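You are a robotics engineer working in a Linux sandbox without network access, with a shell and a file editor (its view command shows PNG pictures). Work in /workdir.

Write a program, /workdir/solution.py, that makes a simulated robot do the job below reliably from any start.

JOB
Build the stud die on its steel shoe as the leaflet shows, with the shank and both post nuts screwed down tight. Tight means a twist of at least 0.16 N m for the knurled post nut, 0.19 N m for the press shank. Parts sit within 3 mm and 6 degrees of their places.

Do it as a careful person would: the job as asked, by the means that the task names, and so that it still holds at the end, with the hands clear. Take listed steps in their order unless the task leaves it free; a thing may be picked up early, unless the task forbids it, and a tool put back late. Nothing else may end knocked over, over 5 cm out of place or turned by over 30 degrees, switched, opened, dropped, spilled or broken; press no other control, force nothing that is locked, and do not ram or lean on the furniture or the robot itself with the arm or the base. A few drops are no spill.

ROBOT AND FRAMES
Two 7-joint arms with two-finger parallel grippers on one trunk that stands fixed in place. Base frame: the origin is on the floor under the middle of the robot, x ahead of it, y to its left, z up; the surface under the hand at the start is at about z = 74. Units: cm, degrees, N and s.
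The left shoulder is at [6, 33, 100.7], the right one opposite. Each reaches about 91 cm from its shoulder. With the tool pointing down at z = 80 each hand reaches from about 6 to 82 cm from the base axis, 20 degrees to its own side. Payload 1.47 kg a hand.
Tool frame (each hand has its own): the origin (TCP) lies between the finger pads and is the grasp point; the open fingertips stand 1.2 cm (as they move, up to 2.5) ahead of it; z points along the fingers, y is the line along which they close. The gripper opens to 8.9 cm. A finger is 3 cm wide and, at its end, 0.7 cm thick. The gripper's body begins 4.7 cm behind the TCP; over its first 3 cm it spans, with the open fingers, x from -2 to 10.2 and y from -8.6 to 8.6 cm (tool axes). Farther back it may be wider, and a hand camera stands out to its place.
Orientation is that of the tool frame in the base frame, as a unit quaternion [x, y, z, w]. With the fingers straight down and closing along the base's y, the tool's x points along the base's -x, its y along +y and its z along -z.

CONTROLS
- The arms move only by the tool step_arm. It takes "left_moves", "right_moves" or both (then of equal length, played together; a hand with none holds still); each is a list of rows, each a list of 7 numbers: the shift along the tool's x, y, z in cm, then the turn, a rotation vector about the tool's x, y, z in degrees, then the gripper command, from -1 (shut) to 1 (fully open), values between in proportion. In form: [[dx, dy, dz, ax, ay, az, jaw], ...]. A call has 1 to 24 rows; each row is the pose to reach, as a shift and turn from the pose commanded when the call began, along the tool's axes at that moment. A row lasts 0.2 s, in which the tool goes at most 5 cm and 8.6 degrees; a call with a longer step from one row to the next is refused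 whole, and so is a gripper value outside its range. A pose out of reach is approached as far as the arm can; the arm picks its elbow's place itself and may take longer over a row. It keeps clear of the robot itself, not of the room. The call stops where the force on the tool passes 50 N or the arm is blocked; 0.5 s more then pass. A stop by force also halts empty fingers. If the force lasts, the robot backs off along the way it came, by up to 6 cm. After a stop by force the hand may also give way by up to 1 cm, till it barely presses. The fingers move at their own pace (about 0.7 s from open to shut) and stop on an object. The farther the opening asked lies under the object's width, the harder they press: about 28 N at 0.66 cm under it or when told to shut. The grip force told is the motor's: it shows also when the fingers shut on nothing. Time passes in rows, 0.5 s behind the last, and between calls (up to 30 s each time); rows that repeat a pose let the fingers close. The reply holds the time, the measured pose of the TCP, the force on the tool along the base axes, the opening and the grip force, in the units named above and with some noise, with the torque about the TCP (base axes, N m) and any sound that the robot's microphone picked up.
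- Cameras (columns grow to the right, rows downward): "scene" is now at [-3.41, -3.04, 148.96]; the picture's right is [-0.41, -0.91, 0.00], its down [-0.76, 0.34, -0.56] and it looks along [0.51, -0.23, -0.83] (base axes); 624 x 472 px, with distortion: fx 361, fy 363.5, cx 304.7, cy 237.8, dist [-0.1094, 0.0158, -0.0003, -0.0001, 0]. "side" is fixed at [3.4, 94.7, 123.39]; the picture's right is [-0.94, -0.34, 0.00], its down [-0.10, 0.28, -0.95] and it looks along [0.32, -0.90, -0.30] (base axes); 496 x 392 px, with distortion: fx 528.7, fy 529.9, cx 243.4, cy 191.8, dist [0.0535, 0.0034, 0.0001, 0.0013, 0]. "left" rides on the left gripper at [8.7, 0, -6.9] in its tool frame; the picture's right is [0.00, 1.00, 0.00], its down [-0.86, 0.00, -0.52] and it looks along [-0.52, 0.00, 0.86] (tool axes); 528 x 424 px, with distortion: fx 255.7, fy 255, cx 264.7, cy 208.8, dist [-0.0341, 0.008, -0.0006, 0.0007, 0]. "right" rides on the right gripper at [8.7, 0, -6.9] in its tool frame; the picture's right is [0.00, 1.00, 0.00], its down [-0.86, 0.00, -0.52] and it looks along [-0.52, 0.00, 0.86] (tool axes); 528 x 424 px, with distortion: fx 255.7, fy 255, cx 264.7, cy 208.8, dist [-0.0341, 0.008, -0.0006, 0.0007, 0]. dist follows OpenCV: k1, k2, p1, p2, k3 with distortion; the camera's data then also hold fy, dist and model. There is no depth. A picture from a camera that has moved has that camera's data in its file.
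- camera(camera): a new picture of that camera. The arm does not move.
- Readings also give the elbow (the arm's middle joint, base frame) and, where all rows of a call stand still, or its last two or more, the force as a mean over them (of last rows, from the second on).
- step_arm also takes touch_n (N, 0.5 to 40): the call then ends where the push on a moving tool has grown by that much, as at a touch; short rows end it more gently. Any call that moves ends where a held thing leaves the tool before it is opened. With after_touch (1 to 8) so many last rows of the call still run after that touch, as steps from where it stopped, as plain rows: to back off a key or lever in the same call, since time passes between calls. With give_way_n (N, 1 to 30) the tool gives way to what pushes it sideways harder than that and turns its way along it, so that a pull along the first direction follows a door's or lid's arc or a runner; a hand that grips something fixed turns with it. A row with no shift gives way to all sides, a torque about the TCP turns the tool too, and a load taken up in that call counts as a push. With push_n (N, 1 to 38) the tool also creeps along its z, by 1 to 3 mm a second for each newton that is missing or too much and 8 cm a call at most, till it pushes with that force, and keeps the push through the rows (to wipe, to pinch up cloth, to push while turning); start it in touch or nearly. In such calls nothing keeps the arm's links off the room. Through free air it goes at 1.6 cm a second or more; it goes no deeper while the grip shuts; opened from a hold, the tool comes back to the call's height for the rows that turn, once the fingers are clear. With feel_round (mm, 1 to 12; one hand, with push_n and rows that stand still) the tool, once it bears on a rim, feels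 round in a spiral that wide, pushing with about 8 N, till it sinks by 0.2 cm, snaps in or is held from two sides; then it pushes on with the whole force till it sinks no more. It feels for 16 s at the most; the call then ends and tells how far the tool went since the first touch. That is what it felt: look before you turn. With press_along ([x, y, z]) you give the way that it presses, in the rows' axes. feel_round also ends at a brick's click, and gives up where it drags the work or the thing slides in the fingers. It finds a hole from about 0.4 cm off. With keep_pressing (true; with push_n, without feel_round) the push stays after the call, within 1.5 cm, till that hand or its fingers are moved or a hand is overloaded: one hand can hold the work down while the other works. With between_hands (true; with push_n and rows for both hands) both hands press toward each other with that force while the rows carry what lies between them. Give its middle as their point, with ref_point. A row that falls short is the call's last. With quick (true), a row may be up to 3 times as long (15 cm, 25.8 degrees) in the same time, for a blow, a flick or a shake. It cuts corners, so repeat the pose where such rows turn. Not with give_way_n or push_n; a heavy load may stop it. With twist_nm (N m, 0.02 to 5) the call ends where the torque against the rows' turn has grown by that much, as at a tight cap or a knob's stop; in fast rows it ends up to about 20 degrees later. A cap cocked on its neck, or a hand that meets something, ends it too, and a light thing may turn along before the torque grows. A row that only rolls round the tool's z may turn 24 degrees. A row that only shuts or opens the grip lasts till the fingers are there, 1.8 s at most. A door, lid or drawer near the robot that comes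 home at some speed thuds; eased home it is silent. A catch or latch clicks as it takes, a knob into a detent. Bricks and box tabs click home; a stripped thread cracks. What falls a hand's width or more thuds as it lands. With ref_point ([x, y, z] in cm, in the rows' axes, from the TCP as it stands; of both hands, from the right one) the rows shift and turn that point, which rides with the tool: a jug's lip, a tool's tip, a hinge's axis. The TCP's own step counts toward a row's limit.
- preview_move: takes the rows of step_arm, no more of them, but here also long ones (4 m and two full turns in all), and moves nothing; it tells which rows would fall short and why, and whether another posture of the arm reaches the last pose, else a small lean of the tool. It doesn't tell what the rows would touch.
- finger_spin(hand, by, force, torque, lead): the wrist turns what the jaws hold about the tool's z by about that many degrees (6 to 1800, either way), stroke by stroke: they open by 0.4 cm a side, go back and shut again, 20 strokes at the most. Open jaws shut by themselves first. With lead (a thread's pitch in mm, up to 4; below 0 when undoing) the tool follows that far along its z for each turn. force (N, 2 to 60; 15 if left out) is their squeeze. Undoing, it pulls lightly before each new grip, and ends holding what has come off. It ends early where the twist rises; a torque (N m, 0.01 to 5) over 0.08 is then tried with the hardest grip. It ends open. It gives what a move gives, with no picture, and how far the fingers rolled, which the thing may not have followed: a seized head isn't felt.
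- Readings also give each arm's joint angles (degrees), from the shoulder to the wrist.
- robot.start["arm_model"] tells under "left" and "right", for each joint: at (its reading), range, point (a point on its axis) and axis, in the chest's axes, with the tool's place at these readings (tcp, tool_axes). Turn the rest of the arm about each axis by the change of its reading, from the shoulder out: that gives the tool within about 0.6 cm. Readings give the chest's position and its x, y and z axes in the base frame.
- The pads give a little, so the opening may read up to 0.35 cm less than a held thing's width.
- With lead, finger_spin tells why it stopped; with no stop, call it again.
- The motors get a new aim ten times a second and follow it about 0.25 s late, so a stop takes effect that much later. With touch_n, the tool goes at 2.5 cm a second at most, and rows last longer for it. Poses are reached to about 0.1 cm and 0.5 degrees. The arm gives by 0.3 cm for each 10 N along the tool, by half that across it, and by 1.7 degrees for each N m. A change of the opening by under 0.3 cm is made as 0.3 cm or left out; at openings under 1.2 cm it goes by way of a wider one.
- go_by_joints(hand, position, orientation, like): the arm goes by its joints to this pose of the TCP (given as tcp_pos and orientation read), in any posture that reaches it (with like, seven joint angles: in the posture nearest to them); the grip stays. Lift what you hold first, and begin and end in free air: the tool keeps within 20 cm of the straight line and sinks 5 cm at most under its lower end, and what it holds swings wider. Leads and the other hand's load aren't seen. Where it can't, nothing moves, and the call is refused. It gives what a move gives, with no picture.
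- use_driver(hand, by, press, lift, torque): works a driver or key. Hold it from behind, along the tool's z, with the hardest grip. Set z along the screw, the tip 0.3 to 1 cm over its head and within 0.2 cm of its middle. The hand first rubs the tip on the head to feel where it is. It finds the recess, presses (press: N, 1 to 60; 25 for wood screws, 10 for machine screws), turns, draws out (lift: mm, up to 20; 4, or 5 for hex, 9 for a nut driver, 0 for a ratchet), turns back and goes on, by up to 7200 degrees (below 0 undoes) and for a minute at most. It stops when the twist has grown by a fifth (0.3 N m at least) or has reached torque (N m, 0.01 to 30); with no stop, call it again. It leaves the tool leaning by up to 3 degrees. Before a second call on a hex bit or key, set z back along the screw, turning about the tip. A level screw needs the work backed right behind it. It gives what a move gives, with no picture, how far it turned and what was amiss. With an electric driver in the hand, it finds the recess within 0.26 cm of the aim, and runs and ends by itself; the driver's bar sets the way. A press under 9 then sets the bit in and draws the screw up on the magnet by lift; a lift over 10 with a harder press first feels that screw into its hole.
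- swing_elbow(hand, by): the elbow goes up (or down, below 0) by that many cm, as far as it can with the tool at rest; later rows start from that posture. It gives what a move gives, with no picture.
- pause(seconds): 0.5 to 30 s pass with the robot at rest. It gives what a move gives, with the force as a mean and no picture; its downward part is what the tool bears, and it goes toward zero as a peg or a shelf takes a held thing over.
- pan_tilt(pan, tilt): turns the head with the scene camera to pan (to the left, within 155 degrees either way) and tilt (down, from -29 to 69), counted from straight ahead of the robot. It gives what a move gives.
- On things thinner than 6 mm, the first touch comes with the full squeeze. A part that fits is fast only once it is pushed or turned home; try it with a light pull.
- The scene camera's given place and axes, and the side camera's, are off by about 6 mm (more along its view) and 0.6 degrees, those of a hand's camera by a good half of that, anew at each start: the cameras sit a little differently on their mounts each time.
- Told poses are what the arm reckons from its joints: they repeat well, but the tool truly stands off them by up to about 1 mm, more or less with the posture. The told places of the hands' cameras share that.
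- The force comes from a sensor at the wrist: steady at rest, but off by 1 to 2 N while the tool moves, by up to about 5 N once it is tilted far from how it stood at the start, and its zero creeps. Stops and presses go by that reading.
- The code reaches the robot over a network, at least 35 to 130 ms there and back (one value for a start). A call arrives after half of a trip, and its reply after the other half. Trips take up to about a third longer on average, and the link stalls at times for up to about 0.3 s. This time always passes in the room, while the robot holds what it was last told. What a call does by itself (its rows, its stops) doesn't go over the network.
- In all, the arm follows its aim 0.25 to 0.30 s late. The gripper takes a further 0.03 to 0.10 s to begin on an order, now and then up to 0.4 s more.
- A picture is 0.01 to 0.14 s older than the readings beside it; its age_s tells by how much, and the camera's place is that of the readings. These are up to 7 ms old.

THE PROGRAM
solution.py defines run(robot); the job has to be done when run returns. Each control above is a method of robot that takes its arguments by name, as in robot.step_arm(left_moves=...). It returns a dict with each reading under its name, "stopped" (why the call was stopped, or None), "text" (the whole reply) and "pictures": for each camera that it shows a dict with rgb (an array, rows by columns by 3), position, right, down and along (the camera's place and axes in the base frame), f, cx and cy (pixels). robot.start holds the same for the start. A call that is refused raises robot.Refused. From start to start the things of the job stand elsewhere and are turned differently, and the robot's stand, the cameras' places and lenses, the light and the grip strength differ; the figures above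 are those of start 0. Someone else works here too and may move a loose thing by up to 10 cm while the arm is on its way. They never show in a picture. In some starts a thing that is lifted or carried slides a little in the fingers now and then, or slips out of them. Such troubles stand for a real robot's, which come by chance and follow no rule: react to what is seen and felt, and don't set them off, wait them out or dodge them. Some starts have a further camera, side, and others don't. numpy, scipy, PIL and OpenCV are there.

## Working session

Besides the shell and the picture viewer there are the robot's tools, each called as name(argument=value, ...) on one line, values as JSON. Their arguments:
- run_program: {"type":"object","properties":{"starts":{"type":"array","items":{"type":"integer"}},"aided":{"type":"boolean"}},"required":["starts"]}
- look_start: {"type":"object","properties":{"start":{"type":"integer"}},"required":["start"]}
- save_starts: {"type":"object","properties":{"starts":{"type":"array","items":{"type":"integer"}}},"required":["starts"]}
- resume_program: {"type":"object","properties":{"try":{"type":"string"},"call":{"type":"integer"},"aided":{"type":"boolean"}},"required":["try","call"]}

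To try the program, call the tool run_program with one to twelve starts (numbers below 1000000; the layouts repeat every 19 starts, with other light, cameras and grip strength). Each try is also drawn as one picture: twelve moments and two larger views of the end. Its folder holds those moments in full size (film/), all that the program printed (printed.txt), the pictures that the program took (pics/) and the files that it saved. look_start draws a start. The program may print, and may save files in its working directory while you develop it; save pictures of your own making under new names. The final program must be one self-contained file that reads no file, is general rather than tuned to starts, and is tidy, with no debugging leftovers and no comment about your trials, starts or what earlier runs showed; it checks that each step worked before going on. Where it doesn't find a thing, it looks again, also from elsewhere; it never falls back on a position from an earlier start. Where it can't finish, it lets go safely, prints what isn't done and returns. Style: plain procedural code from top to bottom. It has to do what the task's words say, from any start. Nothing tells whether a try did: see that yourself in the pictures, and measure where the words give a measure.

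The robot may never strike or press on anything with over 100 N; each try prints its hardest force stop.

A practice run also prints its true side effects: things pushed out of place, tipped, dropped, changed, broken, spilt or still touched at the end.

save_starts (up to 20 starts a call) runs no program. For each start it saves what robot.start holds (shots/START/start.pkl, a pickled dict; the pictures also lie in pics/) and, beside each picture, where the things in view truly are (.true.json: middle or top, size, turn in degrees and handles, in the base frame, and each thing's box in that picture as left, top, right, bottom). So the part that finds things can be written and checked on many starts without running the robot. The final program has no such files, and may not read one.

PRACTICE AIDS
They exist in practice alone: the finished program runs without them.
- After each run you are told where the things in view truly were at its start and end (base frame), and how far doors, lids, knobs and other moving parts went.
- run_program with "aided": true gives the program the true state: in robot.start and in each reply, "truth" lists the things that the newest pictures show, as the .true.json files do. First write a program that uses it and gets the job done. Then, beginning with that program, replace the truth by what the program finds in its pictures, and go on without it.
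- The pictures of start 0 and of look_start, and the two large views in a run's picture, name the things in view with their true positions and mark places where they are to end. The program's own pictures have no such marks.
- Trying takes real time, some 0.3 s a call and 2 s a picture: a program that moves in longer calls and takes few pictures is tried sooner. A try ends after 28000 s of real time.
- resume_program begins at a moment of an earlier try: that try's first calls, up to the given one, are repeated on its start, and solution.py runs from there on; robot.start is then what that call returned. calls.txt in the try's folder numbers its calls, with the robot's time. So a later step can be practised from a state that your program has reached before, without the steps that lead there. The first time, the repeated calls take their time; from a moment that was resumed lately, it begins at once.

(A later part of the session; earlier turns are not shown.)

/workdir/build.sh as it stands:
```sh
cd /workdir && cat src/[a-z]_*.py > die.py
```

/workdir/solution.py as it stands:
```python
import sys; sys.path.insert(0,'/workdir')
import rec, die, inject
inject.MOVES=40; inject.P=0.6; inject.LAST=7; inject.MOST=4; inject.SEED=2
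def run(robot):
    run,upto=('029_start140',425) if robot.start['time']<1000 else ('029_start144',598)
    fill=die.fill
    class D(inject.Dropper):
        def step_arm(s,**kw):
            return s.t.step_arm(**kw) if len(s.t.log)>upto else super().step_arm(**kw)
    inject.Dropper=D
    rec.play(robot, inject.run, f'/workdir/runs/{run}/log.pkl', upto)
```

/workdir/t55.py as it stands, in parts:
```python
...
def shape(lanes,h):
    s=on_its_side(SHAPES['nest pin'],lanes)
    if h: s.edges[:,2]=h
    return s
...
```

```bash
cd /workdir; sed -n '113,$p' runs/032_start140/out.txt | grep -v -E "again \[|unfold|TROUBLE|inspect|leads|IDENT|down|nudged" | cut -c1-130 | head -32; echo; sed -n '160,$p' runs/033_start144/out.txt | grep -v -E "again \[|unfold|TROUBLE|inspect|leads|IDENT|down|nudged" | cut -c1-130 | head -32
```

```text
  nudge right True [52.4 -4.4 80.5] [54.4 -1.  80.5] 280.0 40 True -0.09
the nest pin could not be gripped where it was; looking again
  appraise nest pin lying askew [52.02 -4.88 76.5 ] 60 0.4 0 [0.48, 0.49, 0.4]
  appraise nest pin inverted askew [51.85 27.62 74.3 ] 0 0.58 0.24 [0.58, 0.59, 0.31]
  nudge right True [52.7 -4.3 80.5] [54.7 -0.8 80.5] 280.0 40 True -0.08
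the nest pin could not be gripped where it was; looking again
  appraise nest pin lying askew [53.87 -1.63 76.5 ] 70 0.38 0 [0.54, 0.51, 0.38]
  appraise nest pin inverted askew [53.66 -2.66 75.3 ] 0 0.43 0.48 [0.44, 0.47, 0.35]
  appraise nest pin inverted askew [51.83 27.6  74.3 ] 0 0.59 0.27 [0.6, 0.6, 0.31]
  grab nest pin right 0 1.01 turn 90 gap 0.7 tips 0.9 [53.9 -1.6 75.7] 340 7.5
  grip 3.4 [1.  0.  3.3] [-0.3, 0.0, 0.1] [12.5, 35.7, 23.1, 101.0, -18.4, 47.0, -115.6]
  put nest pin lying True [ 64. -11.  77.] -159 0.0 [ 0.06  0.01 -0.84]
  appraise nest pin lying  [ 65.27 -10.88  74.  ] 110 0.76 0 [0.22, 0.2, 0.76]
  sight nest pin right 50 0.0 110 4.2 0.86 1.0 [-0.12 -0.  ] -1.5
  grip 1.16 [ 0.57 -0.    4.47] [-0.6, -0.1, -0.3] [69.3, 78.7, -60.1, 66.5, 12.5, 70.2, 102.2]
  put nest pin  True [ 64. -13.  78.] -73 -40.0 [ 0.03 -0.01  0.02]
  appraise nest pin standing  [ 65.13 -15.01  74.  ] 0 0.59 0.62 [0.59, 0.59, 0.16]
  sight nest pin right 0 0.0 210 0.0 0.73 0.55 [-0.03  0.  ] -0.0
  grip 1.2 [0.   0.   4.84] [-0.1, 0.3, 0.4] [30.6, 41.8, -17.2, 89.3, 14.5, 51.2, -21.8]
  held [-0.09 -0.    0.  ] [2.47 0.  ] [0.4, 0.32, 0.3, -0.04]
  base [-0.09 -0.07] 0.05
  lower 1.05 [0.04 0.03] [-0.2 -0.5  1. ]
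  in 0.02 [0.1  0.02]
  check 0.69 0.73 [-0.18 -0.04] -90.3
Not fitted: stop collar, stop collar, die spring, die spring, punch plate, punch, punch, keeper plate, headed dowel, headed dowel,

  appraise nest pin inverted askew [43.77 23.54 76.4 ] 0 0.64 0.32 [0.64, 0.62, 0.26]
  appraise nest pin inverted askew [41.47 30.45 76.4 ] 0 0.67 0.52 [0.67, 0.6, 0.32]
  appraise nest pin inverted askew [41.49 23.45 74.  ] 0 0.55 0.32 [0.59, 0.6, 0.4]
  nudge right True [42.4  1.3 80.5] [46.2  2.7 80.5] 0.0 40 True -0.19
the nest pin could not be gripped where it was; looking again
  appraise nest pin lying  [43.09  2.68 76.5 ] 150 0.52 0 [0.47, 0.48, 0.52]
  sight nest pin right 10 0.0 330 5.9 0.35 1.0 [0.   0.36] -3.0
  grip 1.18 [-1.85 -0.    2.06] [0.6, 0.5, 0.3] [46.7, 25.0, -6.3, 113.9, 17.4, 45.2, -118.6]
  put nest pin lying True [ 57. -18.  77.] -254 10.0 [0.03 0.04 0.01]
  sight nest pin right 50 0.0 -74 4.2 0.68 1.0 [-0.12  0.18] 1.5
  grip 1.22 [ 0.57 -0.    4.44] [0.2, 0.7, 0.8] [-47.6, 61.9, 55.4, 100.8, -0.9, 55.7, -110.4]
  put nest pin  True [ 58. -20.  78.] -254 -40.0 [-0.02 -0.01  0.05]
  appraise nest pin standing  [ 56.73 -18.07  74.  ] 0 0.64 0.48 [0.64, 0.55, 0.11]
  sight nest pin right 0 0.0 200 0.0 0.66 0.41 [-0.08  0.01] -0.0
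  grip 1.22 [ 0.02 -0.    4.82] [0.5, 0.3, 0.0] [-2.6, 27.0, 20.1, 114.6, -14.2, 40.6, 6.2]
  held [-0.15 -0.   -0.  ] [0.65 0.  ] [0.53, 0.39, 0.4, 0.01]
  base [ 0.01 -0.  ] -0.02
  lower 1.06 [-0.    0.04] [ 0.1  0.  -0.2]
  in -0.01 [0.01 0.01]
  check 0.65 0.68 [-0.1   0.05] -90.2
Not fitted: stop collar, stop collar, die spring, die spring, punch plate, punch, punch, keeper plate, headed dowel, headed dowel,
```

```bash
cd /workdir; cat final.sh; sh final.sh; cp tmp/final.py solution.py; cp tmp/final.py tmp/final034.py; wc -l solution.py; grep -n "DEV\|HOOK\|globals" solution.py; awk 'length>130' solution.py | wc -l
```

```text
cd /workdir && sh build.sh && grep -v '# DEV$' die.py > tmp/final.py && python3 - <<'P'
import ast,re
s=open('tmp/final.py').read(); t=ast.parse(s)
names=[n.name for n in t.body if isinstance(n,(ast.FunctionDef,ast.ClassDef))]+[x.id for n in t.body if isinstance(n,ast.Assign) for x in n.targets if isinstance(x,ast.Name)]
print('unused',[n for n in names if len(re.findall(r'\b'+n+r'\b',s))<2],'lines',s.count('\n'),'longest',max(map(len,s.split('\n'))),'prints',s.count('print('))
for f in ast.walk(t):
    if isinstance(f,ast.FunctionDef):
        st={n.id for n in ast.walk(f) if isinstance(n,ast.Name) and isinstance(n.ctx,ast.Store)}|{a.arg for a in f.args.args}
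        ld={n.id for n in ast.walk(f) if isinstance(n,ast.Name) and isinstance(n.ctx,ast.Load)}
        u=st-ld-{'_'}
        if u: print(f.name,'unused',u)
print([i+1 for i,l in enumerate(s.split('\n')) if len(l)>130], re.findall(r'\n{4,}',s))
P
unused [] lines 1780 longest 130 prints 3
[] []
1780 solution.py
0
```

run_program(starts=[146,147,148,149,150,151,152,153,154,155,156,157])

```text
start 146: the program ran to its end; ended at 1773 s after 585 calls; force stops 0; side effects: none; picture: runs/034_start146/film.png
truly, at the start (base frame, cm): bronze pilot middle [63.8, -18.8, 75.6], turned 94.0 degrees; nest pin middle [52.0, 12.0, 76.0], turned -90.0 degrees; nest pin middle [52.0, 8.0, 76.0], turned -90.0 degrees; nest pin middle [52.0, 4.0, 76.0], turned -90.0 degrees; nest pin middle [52.0, 0.0, 76.0], turned -90.0 degrees; punch plate middle [36.6, -27.2, 76.1], turned -94.0 degrees; keeper plate middle [57.5, -74.2, 74.5], turned 167.0 degrees; anvil middle [39.5, -4.6, 75.3], turned -34.0 degrees; stop collar middle [34.1, -0.5, 75.3], turned 0.0 degrees; die spring middle [60.7, -36.7, 76.2], turned 49.0 degrees; punch middle [56.0, 12.0, 76.7], turned -90.0 degrees; headed dowel middle [56.0, 4.0, 76.4], turned -90.0 degrees; anvil middle [44.3, 19.4, 75.3], turned -70.0 degrees; stop collar middle [62.0, -3.7, 75.3], turned -168.0 degrees; die spring middle [56.9, -51.2, 76.2], turned 83.0 degrees; punch middle [56.0, 8.0, 76.7], turned -90.0 degrees
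truly, at the end (base frame, cm): bronze pilot middle [50.0, -25.0, 76.9], turned 114.0 degrees; nest pin middle [53.1, -28.8, 77.0], turned -100.0 degrees; nest pin middle [46.9, -28.8, 77.0], turned -130.0 degrees; nest pin middle [53.1, -21.2, 77.0], turned -110.0 degrees; nest pin middle [46.9, -21.2, 77.0], turned -70.0 degrees; punch plate middle [50.0, -25.0, 85.6], turned -90.0 degrees; keeper plate middle [50.0, -25.0, 86.3], turned -90.0 degrees; anvil middle [50.0, -20.4, 76.6], turned -13.0 degrees; stop collar middle [50.0, -16.2, 77.8], turned -27.0 degrees; die spring middle [50.0, -33.8, 81.2], turned 48.0 degrees; punch middle [50.0, -20.4, 83.3], turned -90.0 degrees; headed dowel middle [50.0, -22.5, 85.9], turned -80.0 degrees; anvil middle [50.0, -29.6, 76.6], turned -179.0 degrees; stop collar middle [50.0, -33.8, 77.8], turned 162.0 degrees; die spring middle [50.0, -16.2, 81.2], turned 125.0 degrees; punch middle [50.0, -29.6, 83.3], turned -70.0 degrees
the stop collar was not gripped; looking again
The die is built, and the shank and both nuts are tight.

start 147: the program ran to its end; ended at 1612 s after 544 calls; force stops 0; side effects: none; picture: runs/034_start147/film.png
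truly, at the start (base frame, cm): bronze pilot middle [47.8, -13.0, 75.6], turned -120.0 degrees; nest pin middle [42.0, 12.0, 76.0], turned -90.0 degrees; nest pin middle [42.0, 8.0, 76.0], turned -90.0 degrees; nest pin middle [42.0, 4.0, 76.0], turned -90.0 degrees; nest pin middle [42.0, 0.0, 76.0], turned -90.0 degrees; punch plate middle [29.8, -21.8, 76.1], turned -102.0 degrees; keeper plate middle [51.6, -36.3, 74.5], turned -98.0 degrees; anvil middle [32.4, -2.7, 75.3], turned -114.0 degrees; stop collar middle [41.1, -9.1, 75.3], turned -110.0 degrees; die spring middle [57.6, -53.1, 76.2], turned 118.0 degrees; punch middle [46.0, 12.0, 76.7], turned -90.0 degrees; headed dowel middle [46.0, 4.0, 76.4], turned -90.0 degrees; anvil middle [39.0, 19.1, 75.3], turned -131.0 degrees; stop collar middle [28.8, 11.9, 75.3], turned 138.0 degrees; die spring middle [25.4, -49.1, 76.2], turned -113.0 degrees; punch middle [46.0, 8.0, 76.7], turned -90.0 degrees
truly, at the end (base frame, cm): bronze pilot middle [40.0, -25.0, 76.9], turned -80.0 degrees; nest pin middle [43.1, -28.8, 77.0], turned -90.0 degrees; nest pin middle [36.9, -28.8, 77.0], turned -130.0 degrees; nest pin middle [43.1, -21.2, 77.0], turned -110.0 degrees; nest pin middle [36.9, -21.2, 77.0], turned -80.0 degrees; punch plate middle [40.0, -25.0, 85.6], turned -90.0 degrees; keeper plate middle [40.1, -25.0, 86.3], turned -90.0 degrees; anvil middle [40.0, -20.4, 76.6], turned -105.0 degrees; stop collar middle [40.0, -33.8, 77.8], turned 171.0 degrees; die spring middle [40.0, -33.8, 81.2], turned 139.0 degrees; punch middle [40.0, -20.4, 83.3], turned -90.0 degrees; headed dowel middle [40.0, -22.5, 85.9], turned -90.0 degrees; anvil middle [40.0, -29.6, 76.6], turned 82.0 degrees; stop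 collar middle [40.0, -16.2, 77.8], turned 159.0 degrees; die spring middle [40.0, -16.2, 81.2], turned -42.0 degrees; punch middle [40.0, -29.6, 83.3], turned -70.0 degrees
The die is built, and the shank and both nuts are tight.

start 148: the program ran to its end; ended at 1764 s after 574 calls; force stops 0; side effects: none; picture: runs/034_start148/film.png
truly, at the start (base frame, cm): bronze pilot middle [70.7, 17.0, 75.6], turned 32.0 degrees; nest pin middle [52.0, 22.0, 76.0], turned -90.0 degrees; nest pin middle [52.0, 18.0, 76.0], turned -90.0 degrees; nest pin middle [52.0, 14.0, 76.0], turned -90.0 degrees; nest pin middle [52.0, 10.0, 76.0], turned -90.0 degrees; punch plate middle [36.5, -10.6, 76.1], turned -86.0 degrees; keeper plate middle [66.7, -49.0, 74.5], turned 29.0 degrees; anvil middle [52.6, 3.6, 75.3], turned 21.0 degrees; stop collar middle [37.6, 4.8, 75.3], turned 117.0 degrees; die spring middle [58.5, -16.1, 76.2], turned -2.0 degrees; punch middle [56.0, 22.0, 76.7], turned -90.0 degrees; headed dowel middle [56.0, 14.0, 76.4], turned -90.0 degrees; anvil middle [63.2, 16.4, 75.3], turned -132.0 degrees; stop collar middle [57.0, -1.8, 75.3], turned -111.0 degrees; die spring middle [62.5, -23.0, 76.2], turned 96.0 degrees; punch middle [56.0, 18.0, 76.7], turned -90.0 degrees
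truly, at the end (base frame, cm): bronze pilot middle [50.0, -15.0, 76.9], turned -18.0 degrees; nest pin middle [53.1, -18.8, 77.0], turned 130.0 degrees; nest pin middle [46.9, -18.8, 77.0], turned -130.0 degrees; nest pin middle [53.1, -11.2, 77.0], turned 50.0 degrees; nest pin middle [46.9, -11.2, 77.0], turned -70.0 degrees; punch plate middle [50.0, -14.9, 85.6], turned -90.0 degrees; keeper plate middle [50.0, -15.0, 86.3], turned 90.0 degrees; anvil middle [50.0, -19.6, 76.6], turned -138.0 degrees; stop collar middle [50.0, -6.2, 77.8], turned 90.0 degrees; die spring middle [50.0, -6.1, 81.2], turned 7.0 degrees; punch middle [50.0, -19.5, 83.3], turned -160.0 degrees; headed dowel middle [50.0, -12.4, 85.9], turned -79.0 degrees; anvil middle [50.0, -10.4, 76.6], turned -103.0 degrees; stop collar middle [50.0, -23.8, 77.8], turned -135.0 degrees; die spring middle [50.0, -23.8, 81.2], turned 84.0 degrees; punch middle [50.0, -10.4, 83.3], turned -100.0 degrees
the nest pin is not seen at its seat; looking again
The die is built, and the shank and both nuts are tight.

start 149: the program ran to its end; ended at 2025 s after 730 calls; force stops 0; side effects: none; picture: runs/034_start149/film.png
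truly, at the start (base frame, cm): bronze pilot middle [72.8, 15.5, 75.6], turned 12.0 degrees; nest pin middle [52.0, 27.0, 76.0], turned -90.0 degrees; nest pin middle [52.0, 23.0, 76.0], turned -90.0 degrees; nest pin middle [52.0, 19.0, 76.0], turned -90.0 degrees; nest pin middle [52.0, 15.0, 76.0], turned -90.0 degrees; punch plate middle [38.8, -14.3, 76.1], turned -91.0 degrees; keeper plate middle [43.2, -39.9, 74.5], turned 10.0 degrees; anvil middle [37.8, 26.8, 75.3], turned 101.0 degrees; stop collar middle [38.4, 19.4, 75.3], turned -164.0 degrees; die spring middle [54.3, -41.3, 76.2], turned 19.0 degrees; punch middle [56.0, 27.0, 76.7], turned -90.0 degrees; headed dowel middle [56.0, 19.0, 76.4], turned -90.0 degrees; anvil middle [43.3, 7.0, 75.3], turned 112.0 degrees; stop collar middle [54.9, 4.6, 75.3], turned -56.0 degrees; die spring middle [39.3, -32.1, 76.2], turned 84.0 degrees; punch middle [56.0, 23.0, 76.7], turned -90.0 degrees
truly, at the end (base frame, cm): bronze pilot middle [50.0, -10.0, 76.9], turned -38.0 degrees; nest pin middle [53.1, -13.8, 77.0], turned 130.0 degrees; nest pin middle [46.9, -13.8, 77.0], turned -112.0 degrees; nest pin middle [53.1, -6.2, 77.0], turned -150.0 degrees; nest pin middle [46.9, -6.2, 77.0], turned 153.0 degrees; punch plate middle [50.0, -10.0, 85.6], turned -90.0 degrees; keeper plate middle [50.0, -10.0, 86.3], turned 90.0 degrees; anvil middle [50.0, -14.6, 76.6], turned 48.0 degrees; stop collar middle [50.0, -1.2, 77.8], turned -178.0 degrees; die spring middle [50.0, -1.2, 81.2], turned 71.0 degrees; punch middle [50.0, -14.6, 83.3], turned -160.0 degrees; headed dowel middle [50.0, -12.5, 85.9], turned -150.0 degrees; anvil middle [50.0, -5.4, 76.6], turned 101.0 degrees; stop collar middle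 [50.0, -18.8, 77.8], turned -117.0 degrees; die spring middle [50.0, -18.8, 81.2], turned 102.0 degrees; punch middle [50.0, -5.4, 83.3], turned -100.0 degrees
the part slipped out of the fingers; looking again
the nest pin is not seen at its seat; looking again
the nest pin is not seen at its seat; looking again
the nest pin is not seen at its seat; looking again
The die is built, and the shank and both nuts are tight.

start 150: the program ran to its end; ended at 2072 s after 733 calls; force stops 0; side effects: none; picture: runs/034_start150/film.png
truly, at the start (base frame, cm): bronze pilot middle [45.8, 3.5, 75.6], turned -163.0 degrees; nest pin middle [62.0, 27.0, 76.0], turned -90.0 degrees; nest pin middle [62.0, 23.0, 76.0], turned -90.0 degrees; nest pin middle [62.0, 19.0, 76.0], turned -90.0 degrees; nest pin middle [62.0, 15.0, 76.0], turned -90.0 degrees; punch plate middle [46.4, -15.9, 76.1], turned -85.0 degrees; keeper plate middle [65.5, -45.4, 74.5], turned -162.0 degrees; anvil middle [49.6, 34.9, 75.3], turned 88.0 degrees; stop collar middle [49.2, 24.5, 75.3], turned 155.0 degrees; die spring middle [50.8, -47.5, 76.2], turned 128.0 degrees; punch middle [66.0, 27.0, 76.7], turned -90.0 degrees; headed dowel middle [66.0, 19.0, 76.4], turned -90.0 degrees; anvil middle [60.3, 33.1, 75.3], turned -162.0 degrees; stop collar middle [77.8, 13.2, 75.3], turned 98.0 degrees; die spring middle [49.3, -41.1, 76.2], turned -91.0 degrees; punch middle [66.0, 23.0, 76.7], turned -90.0 degrees
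truly, at the end (base frame, cm): bronze pilot middle [60.0, -10.0, 76.9], turned -143.0 degrees; nest pin middle [63.1, -13.7, 77.0], turned -138.0 degrees; nest pin middle [56.9, -13.8, 77.0], turned -120.0 degrees; nest pin middle [63.1, -6.2, 77.0], turned 50.0 degrees; nest pin middle [56.9, -6.2, 77.0], turned -114.0 degrees; punch plate middle [60.0, -10.0, 85.6], turned -90.0 degrees; keeper plate middle [60.0, -10.0, 86.3], turned 90.0 degrees; anvil middle [60.0, -5.3, 76.6], turned -155.0 degrees; stop collar middle [60.0, -1.2, 77.8], turned 135.0 degrees; die spring middle [60.0, -1.1, 81.2], turned -173.0 degrees; punch middle [60.0, -14.6, 83.3], turned -159.0 degrees; headed dowel middle [60.0, -7.5, 85.9], turned -90.0 degrees; anvil middle [60.0, -14.6, 76.6], turned -152.0 degrees; stop collar middle [60.0, -18.8, 77.8], turned 64.0 degrees; die spring middle [60.0, -18.8, 81.2], turned -70.0 degrees; punch middle [60.0, -5.4, 83.3], turned 104.0 degrees
the part slipped out of the fingers; looking again
the part slipped out of the fingers; looking again
the part slipped out of the fingers; looking again
the part slipped out of the fingers; looking again
The die is built, and the shank and both nuts are tight.

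start 151: the program ran to its end; ended at 1652 s after 541 calls; force stops 0; side effects: none; picture: runs/034_start151/film.png
truly, at the start (base frame, cm): bronze pilot middle [51.9, -4.3, 75.6], turned -8.0 degrees; nest pin middle [52.0, 17.0, 76.0], turned -90.0 degrees; nest pin middle [52.0, 13.0, 76.0], turned -90.0 degrees; nest pin middle [52.0, 9.0, 76.0], turned -90.0 degrees; nest pin middle [52.0, 5.0, 76.0], turned -90.0 degrees; punch plate middle [38.0, -18.3, 76.1], turned -92.0 degrees; keeper plate middle [73.6, -43.4, 74.5], turned 51.0 degrees; anvil middle [34.5, 12.6, 75.3], turned 52.0 degrees; stop collar middle [43.0, -3.4, 75.3], turned -80.0 degrees; die spring middle [43.0, -37.2, 76.2], turned 57.0 degrees; punch middle [56.0, 17.0, 76.7], turned -90.0 degrees; headed dowel middle [56.0, 9.0, 76.4], turned -90.0 degrees; anvil middle [35.7, 23.5, 75.3], turned -67.0 degrees; stop collar middle [41.8, 5.1, 75.3], turned 154.0 degrees; die spring middle [64.7, -30.9, 76.2], turned -152.0 degrees; punch middle [56.0, 13.0, 76.7], turned -90.0 degrees
truly, at the end (base frame, cm): bronze pilot middle [50.0, -20.0, 76.9], turned -58.0 degrees; nest pin middle [46.9, -16.2, 77.0], turned -80.0 degrees; nest pin middle [46.9, -23.8, 77.0], turned -80.0 degrees; nest pin middle [53.1, -23.8, 77.0], turned -100.0 degrees; nest pin middle [53.1, -16.2, 77.0], turned -40.0 degrees; punch plate middle [50.0, -20.0, 85.6], turned -90.0 degrees; keeper plate middle [50.0, -19.9, 86.3], turned -89.0 degrees; anvil middle [50.0, -15.4, 76.6], turned 23.0 degrees; stop collar middle [50.0, -28.8, 77.8], turned -148.0 degrees; die spring middle [50.0, -28.8, 81.2], turned 82.0 degrees; punch middle [50.0, -24.6, 83.3], turned -38.0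 degrees; headed dowel middle [50.0, -17.4, 85.9], turned -71.0 degrees; anvil middle [50.0, -24.6, 76.6], turned -107.0 degrees; stop collar middle [50.0, -11.2, 77.8], turned 140.0 degrees; die spring middle [50.0, -11.1, 81.2], turned -121.0 degrees; punch middle [50.0, -15.4, 83.3], turned -90.0 degrees
The die is built, and the shank and both nuts are tight.

start 152: the program ran to its end; ended at 1703 s after 579 calls; force stops 0; side effects: none; picture: runs/034_start152/film.png
truly, at the start (base frame, cm): bronze pilot middle [36.5, -0.9, 75.6], turned 69.0 degrees; nest pin middle [52.0, 7.0, 76.0], turned -90.0 degrees; nest pin middle [52.0, 3.0, 76.0], turned -90.0 degrees; nest pin middle [52.0, -1.0, 76.0], turned -90.0 degrees; nest pin middle [52.0, -5.0, 76.0], turned -90.0 degrees; punch plate middle [35.9, -27.3, 76.1], turned -80.0 degrees; keeper plate middle [37.9, -61.1, 74.5], turned -116.0 degrees; anvil middle [34.2, -7.3, 75.3], turned 154.0 degrees; stop collar middle [60.8, -22.7, 75.3], turned -19.0 degrees; die spring middle [53.3, -50.2, 76.2], turned -16.0 degrees; punch middle [56.0, 7.0, 76.7], turned -90.0 degrees; headed dowel middle [56.0, -1.0, 76.4], turned -90.0 degrees; anvil middle [40.4, 15.2, 75.3], turned 163.0 degrees; stop collar middle [36.4, 9.3, 75.3], turned -175.0 degrees; die spring middle [59.8, -28.4, 76.2], turned -134.0 degrees; punch middle [56.0, 3.0, 76.7], turned -90.0 degrees
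truly, at the end (base frame, cm): bronze pilot middle [50.0, -30.0, 76.9], turned 79.0 degrees; nest pin middle [53.1, -33.8, 77.0], turned -100.0 degrees; nest pin middle [46.9, -33.8, 77.0], turned -130.0 degrees; nest pin middle [53.1, -26.2, 77.0], turned -110.0 degrees; nest pin middle [46.9, -26.2, 77.0], turned -80.0 degrees; punch plate middle [50.0, -30.0, 85.6], turned -90.0 degrees; keeper plate middle [50.0, -30.0, 86.3], turned 90.0 degrees; anvil middle [50.0, -25.4, 76.6], turned 173.0 degrees; stop collar middle [50.0, -38.8, 77.8], turned 12.0 degrees; die spring middle [50.0, -21.1, 81.2], turned 20.0 degrees; punch middle [50.0, -25.3, 83.3], turned -80.0 degrees; headed dowel middle [50.0, -27.4, 85.9], turned -80.0 degrees; anvil middle [50.1, -34.5, 76.6], turned 23.0 degrees; stop collar middle [50.0, -21.1, 77.8], turned 163.0 degrees; die spring middle [50.0, -38.8, 81.2], turned 129.0 degrees; punch middle [50.0, -34.5, 83.3], turned 130.0 degrees
the punch plate is not where it was; looking again
The die is built, and the shank and both nuts are tight.

start 153: the program ran to its end; ended at 2218 s after 825 calls; force stops 0; side effects: none; picture: runs/034_start153/film.png
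truly, at the start (base frame, cm): bronze pilot middle [63.1, 15.2, 75.6], turned -65.0 degrees; nest pin middle [52.0, 17.0, 76.0], turned -90.0 degrees; nest pin middle [52.0, 13.0, 76.0], turned -90.0 degrees; nest pin middle [52.0, 9.0, 76.0], turned -90.0 degrees; nest pin middle [52.0, 5.0, 76.0], turned -90.0 degrees; punch plate middle [35.4, -20.5, 76.1], turned -85.0 degrees; keeper plate middle [47.4, -48.2, 74.5], turned -21.0 degrees; anvil middle [41.8, 1.2, 75.3], turned -174.0 degrees; stop collar middle [51.7, -3.3, 75.3], turned 128.0 degrees; die spring middle [62.3, -26.7, 76.2], turned -145.0 degrees; punch middle [56.0, 17.0, 76.7], turned -90.0 degrees; headed dowel middle [56.0, 9.0, 76.4], turned -90.0 degrees; anvil middle [60.9, -8.6, 75.3], turned -68.0 degrees; stop collar middle [37.1, 15.4, 75.3], turned -129.0 degrees; die spring middle [40.9, -37.7, 76.2], turned -34.0 degrees; punch middle [56.0, 13.0, 76.7], turned -90.0 degrees
truly, at the end (base frame, cm): bronze pilot middle [50.0, -20.0, 76.9], turned -85.0 degrees; nest pin middle [46.9, -23.7, 77.0], turned -100.0 degrees; nest pin middle [53.1, -23.8, 77.0], turned -90.0 degrees; nest pin middle [53.1, -16.2, 77.0], turned 50.0 degrees; nest pin middle [46.9, -16.2, 77.0], turned -80.0 degrees; punch plate middle [50.0, -20.0, 85.6], turned -90.0 degrees; keeper plate middle [50.0, -20.0, 86.3], turned 90.0 degrees; anvil middle [50.1, -15.4, 76.6], turned -155.0 degrees; stop collar middle [50.0, -11.2, 77.8], turned 90.0 degrees; die spring middle [50.0, -28.8, 81.2], turned -144.0 degrees; punch middle [50.0, -24.6, 83.3], turned -53.0 degrees; headed dowel middle [50.0, -17.5, 85.9], turned -70.0 degrees; anvil middle [50.0, -24.6, 76.6], turned 9.0 degrees; stop collar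 middle [50.0, -28.8, 77.8], turned -172.0 degrees; die spring middle [50.0, -11.2, 81.2], turned 5.0 degrees; punch middle [50.0, -15.4, 83.3], turned -77.0 degrees
the part slipped out of the fingers; looking again
the bronze pilot was not gripped; looking again
the nest pin is not seen at its seat; looking again
the part slipped out of the fingers; looking again
the part slipped out of the fingers; looking again
the part slipped out of the fingers; looking again
The die is built, and the shank and both nuts are tight.

start 154: the program ran to its end; ended at 1949 s after 680 calls; force stops 0; side effects: none; picture: runs/034_start154/film.png
truly, at the start (base frame, cm): bronze pilot middle [40.8, -16.3, 75.6], turned 68.0 degrees; nest pin middle [57.0, 7.0, 76.0], turned -90.0 degrees; nest pin middle [57.0, 3.0, 76.0], turned -90.0 degrees; nest pin middle [57.0, -1.0, 76.0], turned -90.0 degrees; nest pin middle [57.0, -5.0, 76.0], turned -90.0 degrees; punch plate middle [42.1, -37.2, 76.1], turned -83.0 degrees; keeper plate middle [57.8, -72.8, 74.5], turned -7.0 degrees; anvil middle [48.4, 0.1, 75.3], turned -110.0 degrees; stop collar middle [68.2, -7.2, 75.3], turned 10.0 degrees; die spring middle [58.2, -49.5, 76.2], turned -81.0 degrees; punch middle [61.0, 7.0, 76.7], turned -90.0 degrees; headed dowel middle [61.0, -1.0, 76.4], turned -90.0 degrees; anvil middle [65.3, 13.4, 75.3], turned -77.0 degrees; stop collar middle [41.1, -1.0, 75.3], turned -115.0 degrees; die spring middle [35.2, -55.9, 76.2], turned -133.0 degrees; punch middle [61.0, 3.0, 76.7], turned -90.0 degrees
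truly, at the end (base frame, cm): bronze pilot middle [55.0, -30.0, 76.9], turned 98.0 degrees; nest pin middle [51.9, -33.8, 77.0], turned -80.0 degrees; nest pin middle [58.1, -33.8, 77.0], turned -90.0 degrees; nest pin middle [58.1, -26.2, 77.0], turned -110.0 degrees; nest pin middle [51.9, -26.2, 77.0], turned -70.0 degrees; punch plate middle [55.0, -30.0, 85.6], turned -90.0 degrees; keeper plate middle [55.0, -30.1, 86.3], turned 90.0 degrees; anvil middle [55.0, -34.5, 76.6], turned 150.0 degrees; stop collar middle [55.0, -38.8, 77.8], turned -14.0 degrees; die spring middle [55.0, -38.8, 81.2], turned -73.0 degrees; punch middle [55.0, -25.5, 83.3], turned -90.0 degrees; headed dowel middle [55.0, -27.6, 85.9], turned -70.0 degrees; anvil middle [55.0, -25.4, 76.6], turned -55.0 degrees; stop collar middle [55.0, -21.2, 77.8], turned -141.0 degrees; die spring middle [55.0, -21.2, 81.2], turned -84.0 degrees; punch middle [55.0, -34.6, 83.3], turned 130.0 degrees
the part slipped out of the fingers; looking again
the part slipped out of the fingers; looking again
the part slipped out of the fingers; looking again
The die is built, and the shank and both nuts are tight.

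start 155: the program ran to its end; ended at 1693 s after 582 calls; force stops 0; side effects: none; picture: runs/034_start155/film.png
truly, at the start (base frame, cm): bronze pilot middle [43.1, 22.7, 75.6], turned 148.0 degrees; nest pin middle [57.0, 17.0, 76.0], turned -90.0 degrees; nest pin middle [57.0, 13.0, 76.0], turned -90.0 degrees; nest pin middle [57.0, 9.0, 76.0], turned -90.0 degrees; nest pin middle [57.0, 5.0, 76.0], turned -90.0 degrees; punch plate middle [41.4, -10.6, 76.1], turned -78.0 degrees; keeper plate middle [44.9, -64.5, 74.5], turned -95.0 degrees; anvil middle [67.7, 22.0, 75.3], turned -156.0 degrees; stop collar middle [73.6, 12.4, 75.3], turned 71.0 degrees; die spring middle [44.9, -43.4, 76.2], turned 85.0 degrees; punch middle [61.0, 17.0, 76.7], turned -90.0 degrees; headed dowel middle [61.0, 9.0, 76.4], turned -90.0 degrees; anvil middle [75.0, 4.6, 75.3], turned -11.0 degrees; stop collar middle [62.5, -10.4, 75.3], turned -42.0 degrees; die spring middle [38.9, -47.1, 76.2], turned 159.0 degrees; punch middle [61.0, 13.0, 76.7], turned -90.0 degrees
truly, at the end (base frame, cm): bronze pilot middle [55.0, -20.0, 76.9], turned 149.0 degrees; nest pin middle [58.1, -23.7, 77.0], turned 170.0 degrees; nest pin middle [51.9, -23.7, 77.0], turned -100.0 degrees; nest pin middle [58.1, -16.1, 77.0], turned 50.0 degrees; nest pin middle [51.9, -16.2, 77.0], turned -80.0 degrees; punch plate middle [55.0, -20.0, 85.6], turned -90.0 degrees; keeper plate middle [55.0, -20.0, 86.3], turned 90.0 degrees; anvil middle [55.0, -15.4, 76.6], turned -85.0 degrees; stop collar middle [55.0, -11.2, 77.8], turned 41.0 degrees; die spring middle [55.1, -28.8, 81.2], turned 108.0 degrees; punch middle [55.0, -24.6, 83.3], turned -38.0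 degrees; headed dowel middle [55.0, -17.5, 85.9], turned -80.0 degrees; anvil middle [55.0, -24.6, 76.6], turned -51.0 degrees; stop collar middle [55.0, -28.8, 77.8], turned -41.0 degrees; die spring middle [55.1, -11.2, 81.2], turned -160.0 degrees; punch middle [55.0, -15.4, 83.3], turned -80.0 degrees
The die is built, and the shank and both nuts are tight.

start 156: the program ran to its end; ended at 1828 s after 631 calls; force stops 0; side effects: none; picture: runs/034_start156/film.png
truly, at the start (base frame, cm): bronze pilot middle [41.9, 0.9, 75.6], turned 147.0 degrees; nest pin middle [47.0, 22.0, 76.0], turned -90.0 degrees; nest pin middle [47.0, 18.0, 76.0], turned -90.0 degrees; nest pin middle [47.0, 14.0, 76.0], turned -90.0 degrees; nest pin middle [47.0, 10.0, 76.0], turned -90.0 degrees; punch plate middle [31.4, -15.2, 76.1], turned -83.0 degrees; keeper plate middle [56.3, -16.7, 74.5], turned -57.0 degrees; anvil middle [28.0, 13.5, 75.3], turned -151.0 degrees; stop collar middle [42.5, 29.2, 75.3], turned 173.0 degrees; die spring middle [54.0, -28.6, 76.2], turned 29.0 degrees; punch middle [51.0, 22.0, 76.7], turned -90.0 degrees; headed dowel middle [51.0, 14.0, 76.4], turned -90.0 degrees; anvil middle [31.1, 2.7, 75.3], turned -48.0 degrees; stop collar middle [33.8, 11.1, 75.3], turned -65.0 degrees; die spring middle [50.4, -52.2, 76.2], turned -113.0 degrees; punch middle [51.0, 18.0, 76.7], turned -90.0 degrees
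truly, at the end (base frame, cm): bronze pilot middle [45.0, -15.0, 76.9], turned 127.0 degrees; nest pin middle [48.1, -11.2, 77.0], turned -100.0 degrees; nest pin middle [48.1, -18.8, 77.0], turned -91.0 degrees; nest pin middle [41.9, -18.8, 77.0], turned -130.0 degrees; nest pin middle [41.9, -11.2, 77.0], turned -70.0 degrees; punch plate middle [45.0, -15.0, 85.6], turned -90.0 degrees; keeper plate middle [45.0, -15.0, 86.3], turned -90.0 degrees; anvil middle [45.0, -19.6, 76.6], turned -169.0 degrees; stop collar middle [45.0, -23.8, 77.8], turned 44.0 degrees; die spring middle [45.0, -23.8, 81.2], turned 28.0 degrees; punch middle [45.0, -19.6, 83.3], turned -160.0 degrees; headed dowel middle [45.0, -12.5, 85.9], turned -70.0 degrees; anvil middle [45.0, -10.4, 76.6], turned -47.0 degrees; stop collar middle [45.0, -6.2, 77.8], turned -94.0 degrees; die spring middle [45.0, -6.1, 81.2], turned -63.0 degrees; punch middle [45.0, -10.4, 83.3], turned -90.0 degrees
the part slipped out of the fingers; looking again
the part slipped out of the fingers; looking again
The die is built, and the shank and both nuts are tight.

start 157: the program ran to its end; ended at 1699 s after 553 calls; force stops 0; side effects: none; picture: runs/034_start157/film.png
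truly, at the start (base frame, cm): bronze pilot middle [41.0, -0.7, 75.6], turned -90.0 degrees; nest pin middle [57.0, 22.0, 76.0], turned -90.0 degrees; nest pin middle [57.0, 18.0, 76.0], turned -90.0 degrees; nest pin middle [57.0, 14.0, 76.0], turned -90.0 degrees; nest pin middle [57.0, 10.0, 76.0], turned -90.0 degrees; punch plate middle [43.7, -19.8, 76.1], turned -91.0 degrees; keeper plate middle [46.2, -55.6, 74.5], turned 69.0 degrees; anvil middle [60.3, 2.2, 75.3], turned -161.0 degrees; stop collar middle [52.8, 3.5, 75.3], turned -154.0 degrees; die spring middle [47.7, -40.7, 76.2], turned 106.0 degrees; punch middle [61.0, 22.0, 76.7], turned -90.0 degrees; headed dowel middle [61.0, 14.0, 76.4], turned -90.0 degrees; anvil middle [65.4, -11.5, 75.3], turned -75.0 degrees; stop collar middle [80.3, 16.5, 75.3], turned 78.0 degrees; die spring middle [57.1, -47.8, 76.2], turned 115.0 degrees; punch middle [61.0, 18.0, 76.7], turned -90.0 degrees
truly, at the end (base frame, cm): bronze pilot middle [55.0, -15.0, 76.9], turned -70.0 degrees; nest pin middle [58.1, -18.7, 77.0], turned -150.0 degrees; nest pin middle [51.9, -18.7, 77.0], turned -120.0 degrees; nest pin middle [58.1, -11.1, 77.0], turned 50.0 degrees; nest pin middle [51.9, -11.2, 77.0], turned -100.0 degrees; punch plate middle [55.0, -15.0, 85.6], turned -90.0 degrees; keeper plate middle [55.0, -15.0, 86.3], turned -91.0 degrees; anvil middle [55.0, -19.6, 76.6], turned 158.0 degrees; stop collar middle [55.0, -6.2, 77.8], turned -163.0 degrees; die spring middle [55.1, -6.2, 81.2], turned 144.0 degrees; punch middle [55.0, -19.5, 83.3], turned -160.0 degrees; headed dowel middle [55.0, -17.5, 85.9], turned -36.0 degrees; anvil middle [55.0, -10.3, 76.6], turned -35.0 degrees; stop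 collar middle [55.0, -23.8, 77.8], turned -58.0 degrees; die spring middle [55.0, -23.8, 81.2], turned 146.0 degrees; punch middle [55.0, -10.4, 83.3], turned -100.0 degrees
The die is built, and the shank and both nuts are tight.
```

```bash
cd /workdir; cat endpics.py; python endpics.py 034
```

```text
import sys,glob,cv2,numpy as np
from dv import tile
ims=[];L=[]
for d in sorted(glob.glob(f'runs/{sys.argv[1]}_*')):
    f=sorted(glob.glob(d+'/pics/*_right.png')+glob.glob(d+'/pics/*_left.png'),key=lambda f:int(f.split('/')[-1].split('_')[0]))[-1]
    im=cv2.imread(f)[20:400,40:490]; ims.append(cv2.resize((255*(im/255)**0.75).astype(np.uint8),None,fx=0.75,fy=0.75,interpolation=cv2.INTER_AREA)); L.append(d.split('start')[1])
    spins=[l.split() for l in open(d+'/calls.txt')]; t=[(int(a[0]),round(float(a[1])-float(b[1]))) for b,a in zip(spins,spins[1:]) if a[-1]=='finger_spin']
    print(L[-1],' '.join(f'{"| " if i and n-t[i-1][0]>3 else ""}{s}' for i,(n,s) in enumerate(t)))
tile(ims,4,labels=L)
146 28 50 51 37 | 28 49 50 37 | 28 50 50 38
147 19 49 48 44 | 20 50 49 36 | 19 48 48 44
148 28 50 52 45 | 28 50 50 35 | 28 51 50 35
149 28 49 51 37 | 28 49 49 34 | 27 50 49 34
150 19 49 58 37 | 28 50 51 38 | 28 50 49 36
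151 28 50 50 45 | 27 49 50 35 | 28 49 50 39
152 28 50 49 36 | 27 49 50 36 | 28 49 50 37
153 27 50 51 36 | 28 49 51 35 | 28 49 50 36
154 27 50 51 36 | 28 49 51 37 | 28 50 50 43
155 27 50 50 36 | 28 50 50 37 | 28 49 50 37
156 28 50 50 37 | 28 50 50 38 | 28 49 51 35
157 28 51 52 45 | 28 50 50 35 | 28 50 50 36
```

View /workdir/tmp/m.png

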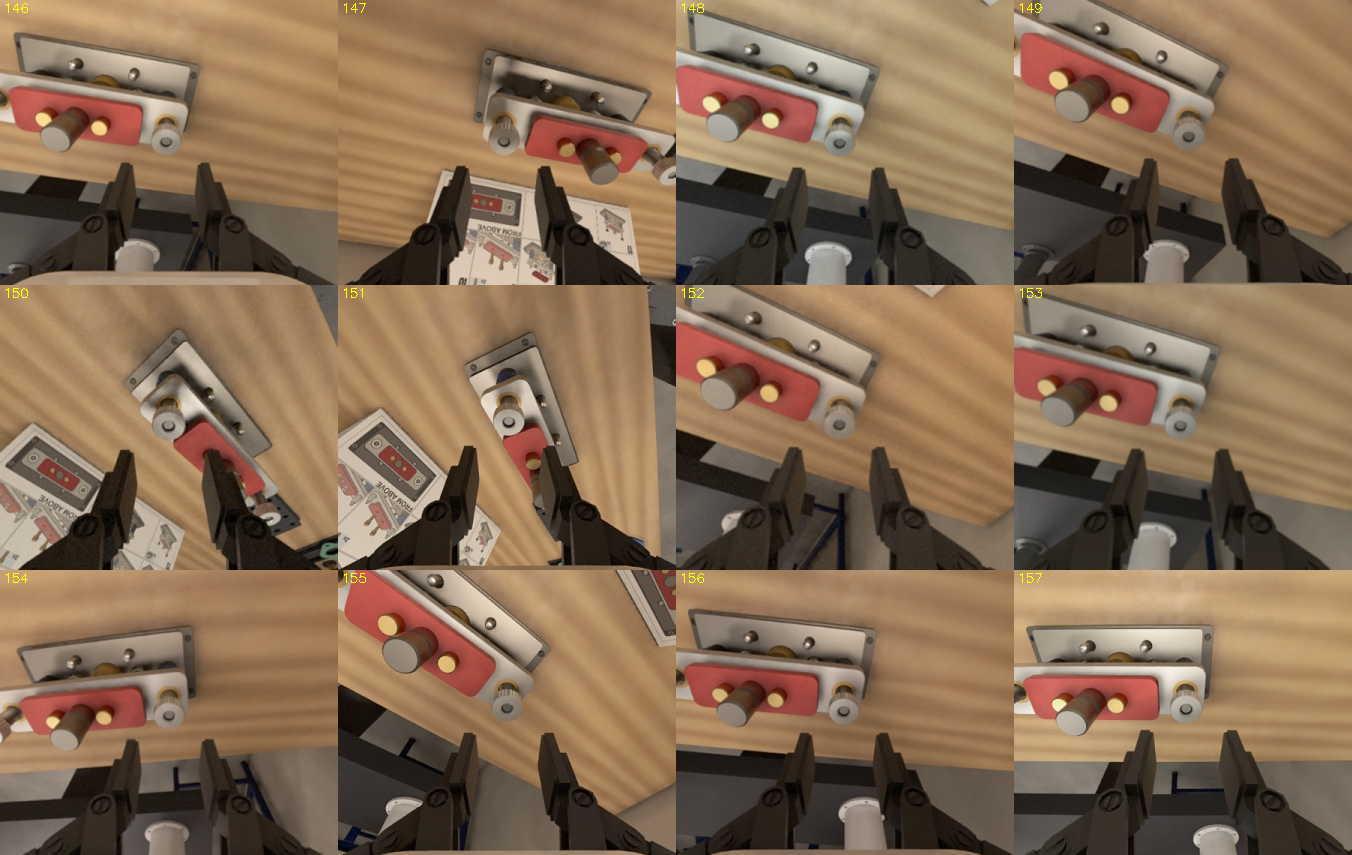

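```bash
cd /workdir; ls runs/034_start150/film | tail -4; python - <<'EOF'
import cv2,numpy as np
ims=[]
for s in (150,151):
    im=cv2.imread(f'runs/034_start{s}/film.png'); print(im.shape); h=im.shape[0]; ims.append(im[int(h*0.55):])
M=np.vstack(ims); cv2.imwrite('tmp/m.png',cv2.resize(M,None,fx=min(1,1400/M.shape[1]),fy=min(1,1400/M.shape[1]),interpolation=cv2.INTER_AREA))
EOF
```

```text
08_1145s.png
09_1416s.png
10_1724s.png
11_2072s.png
(1000, 1280, 3)
(1000, 1280, 3)
```

View /workdir/tmp/m.png

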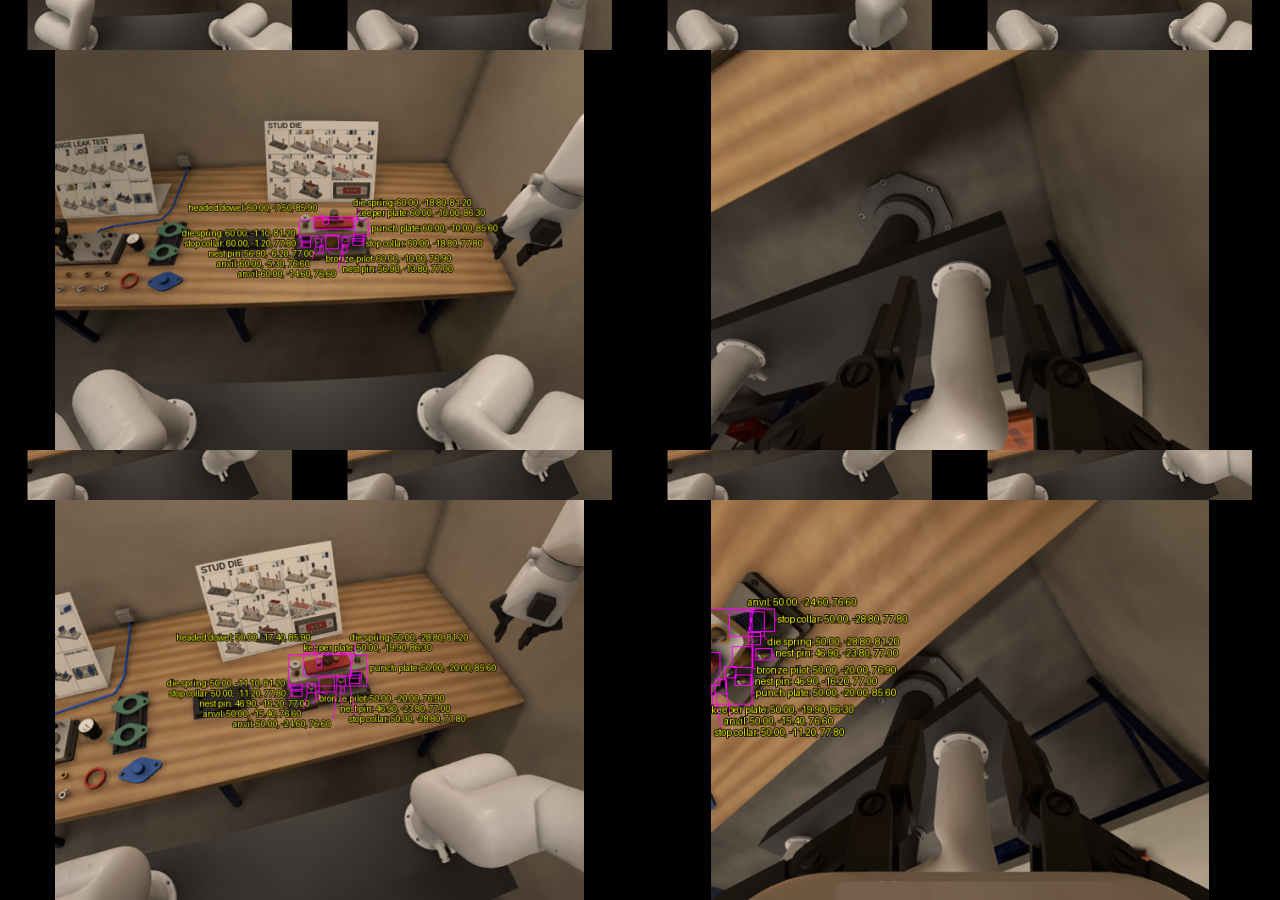

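```bash
cd /workdir; cmp solution.py tmp/final034.py
```

```text
(no output)
```

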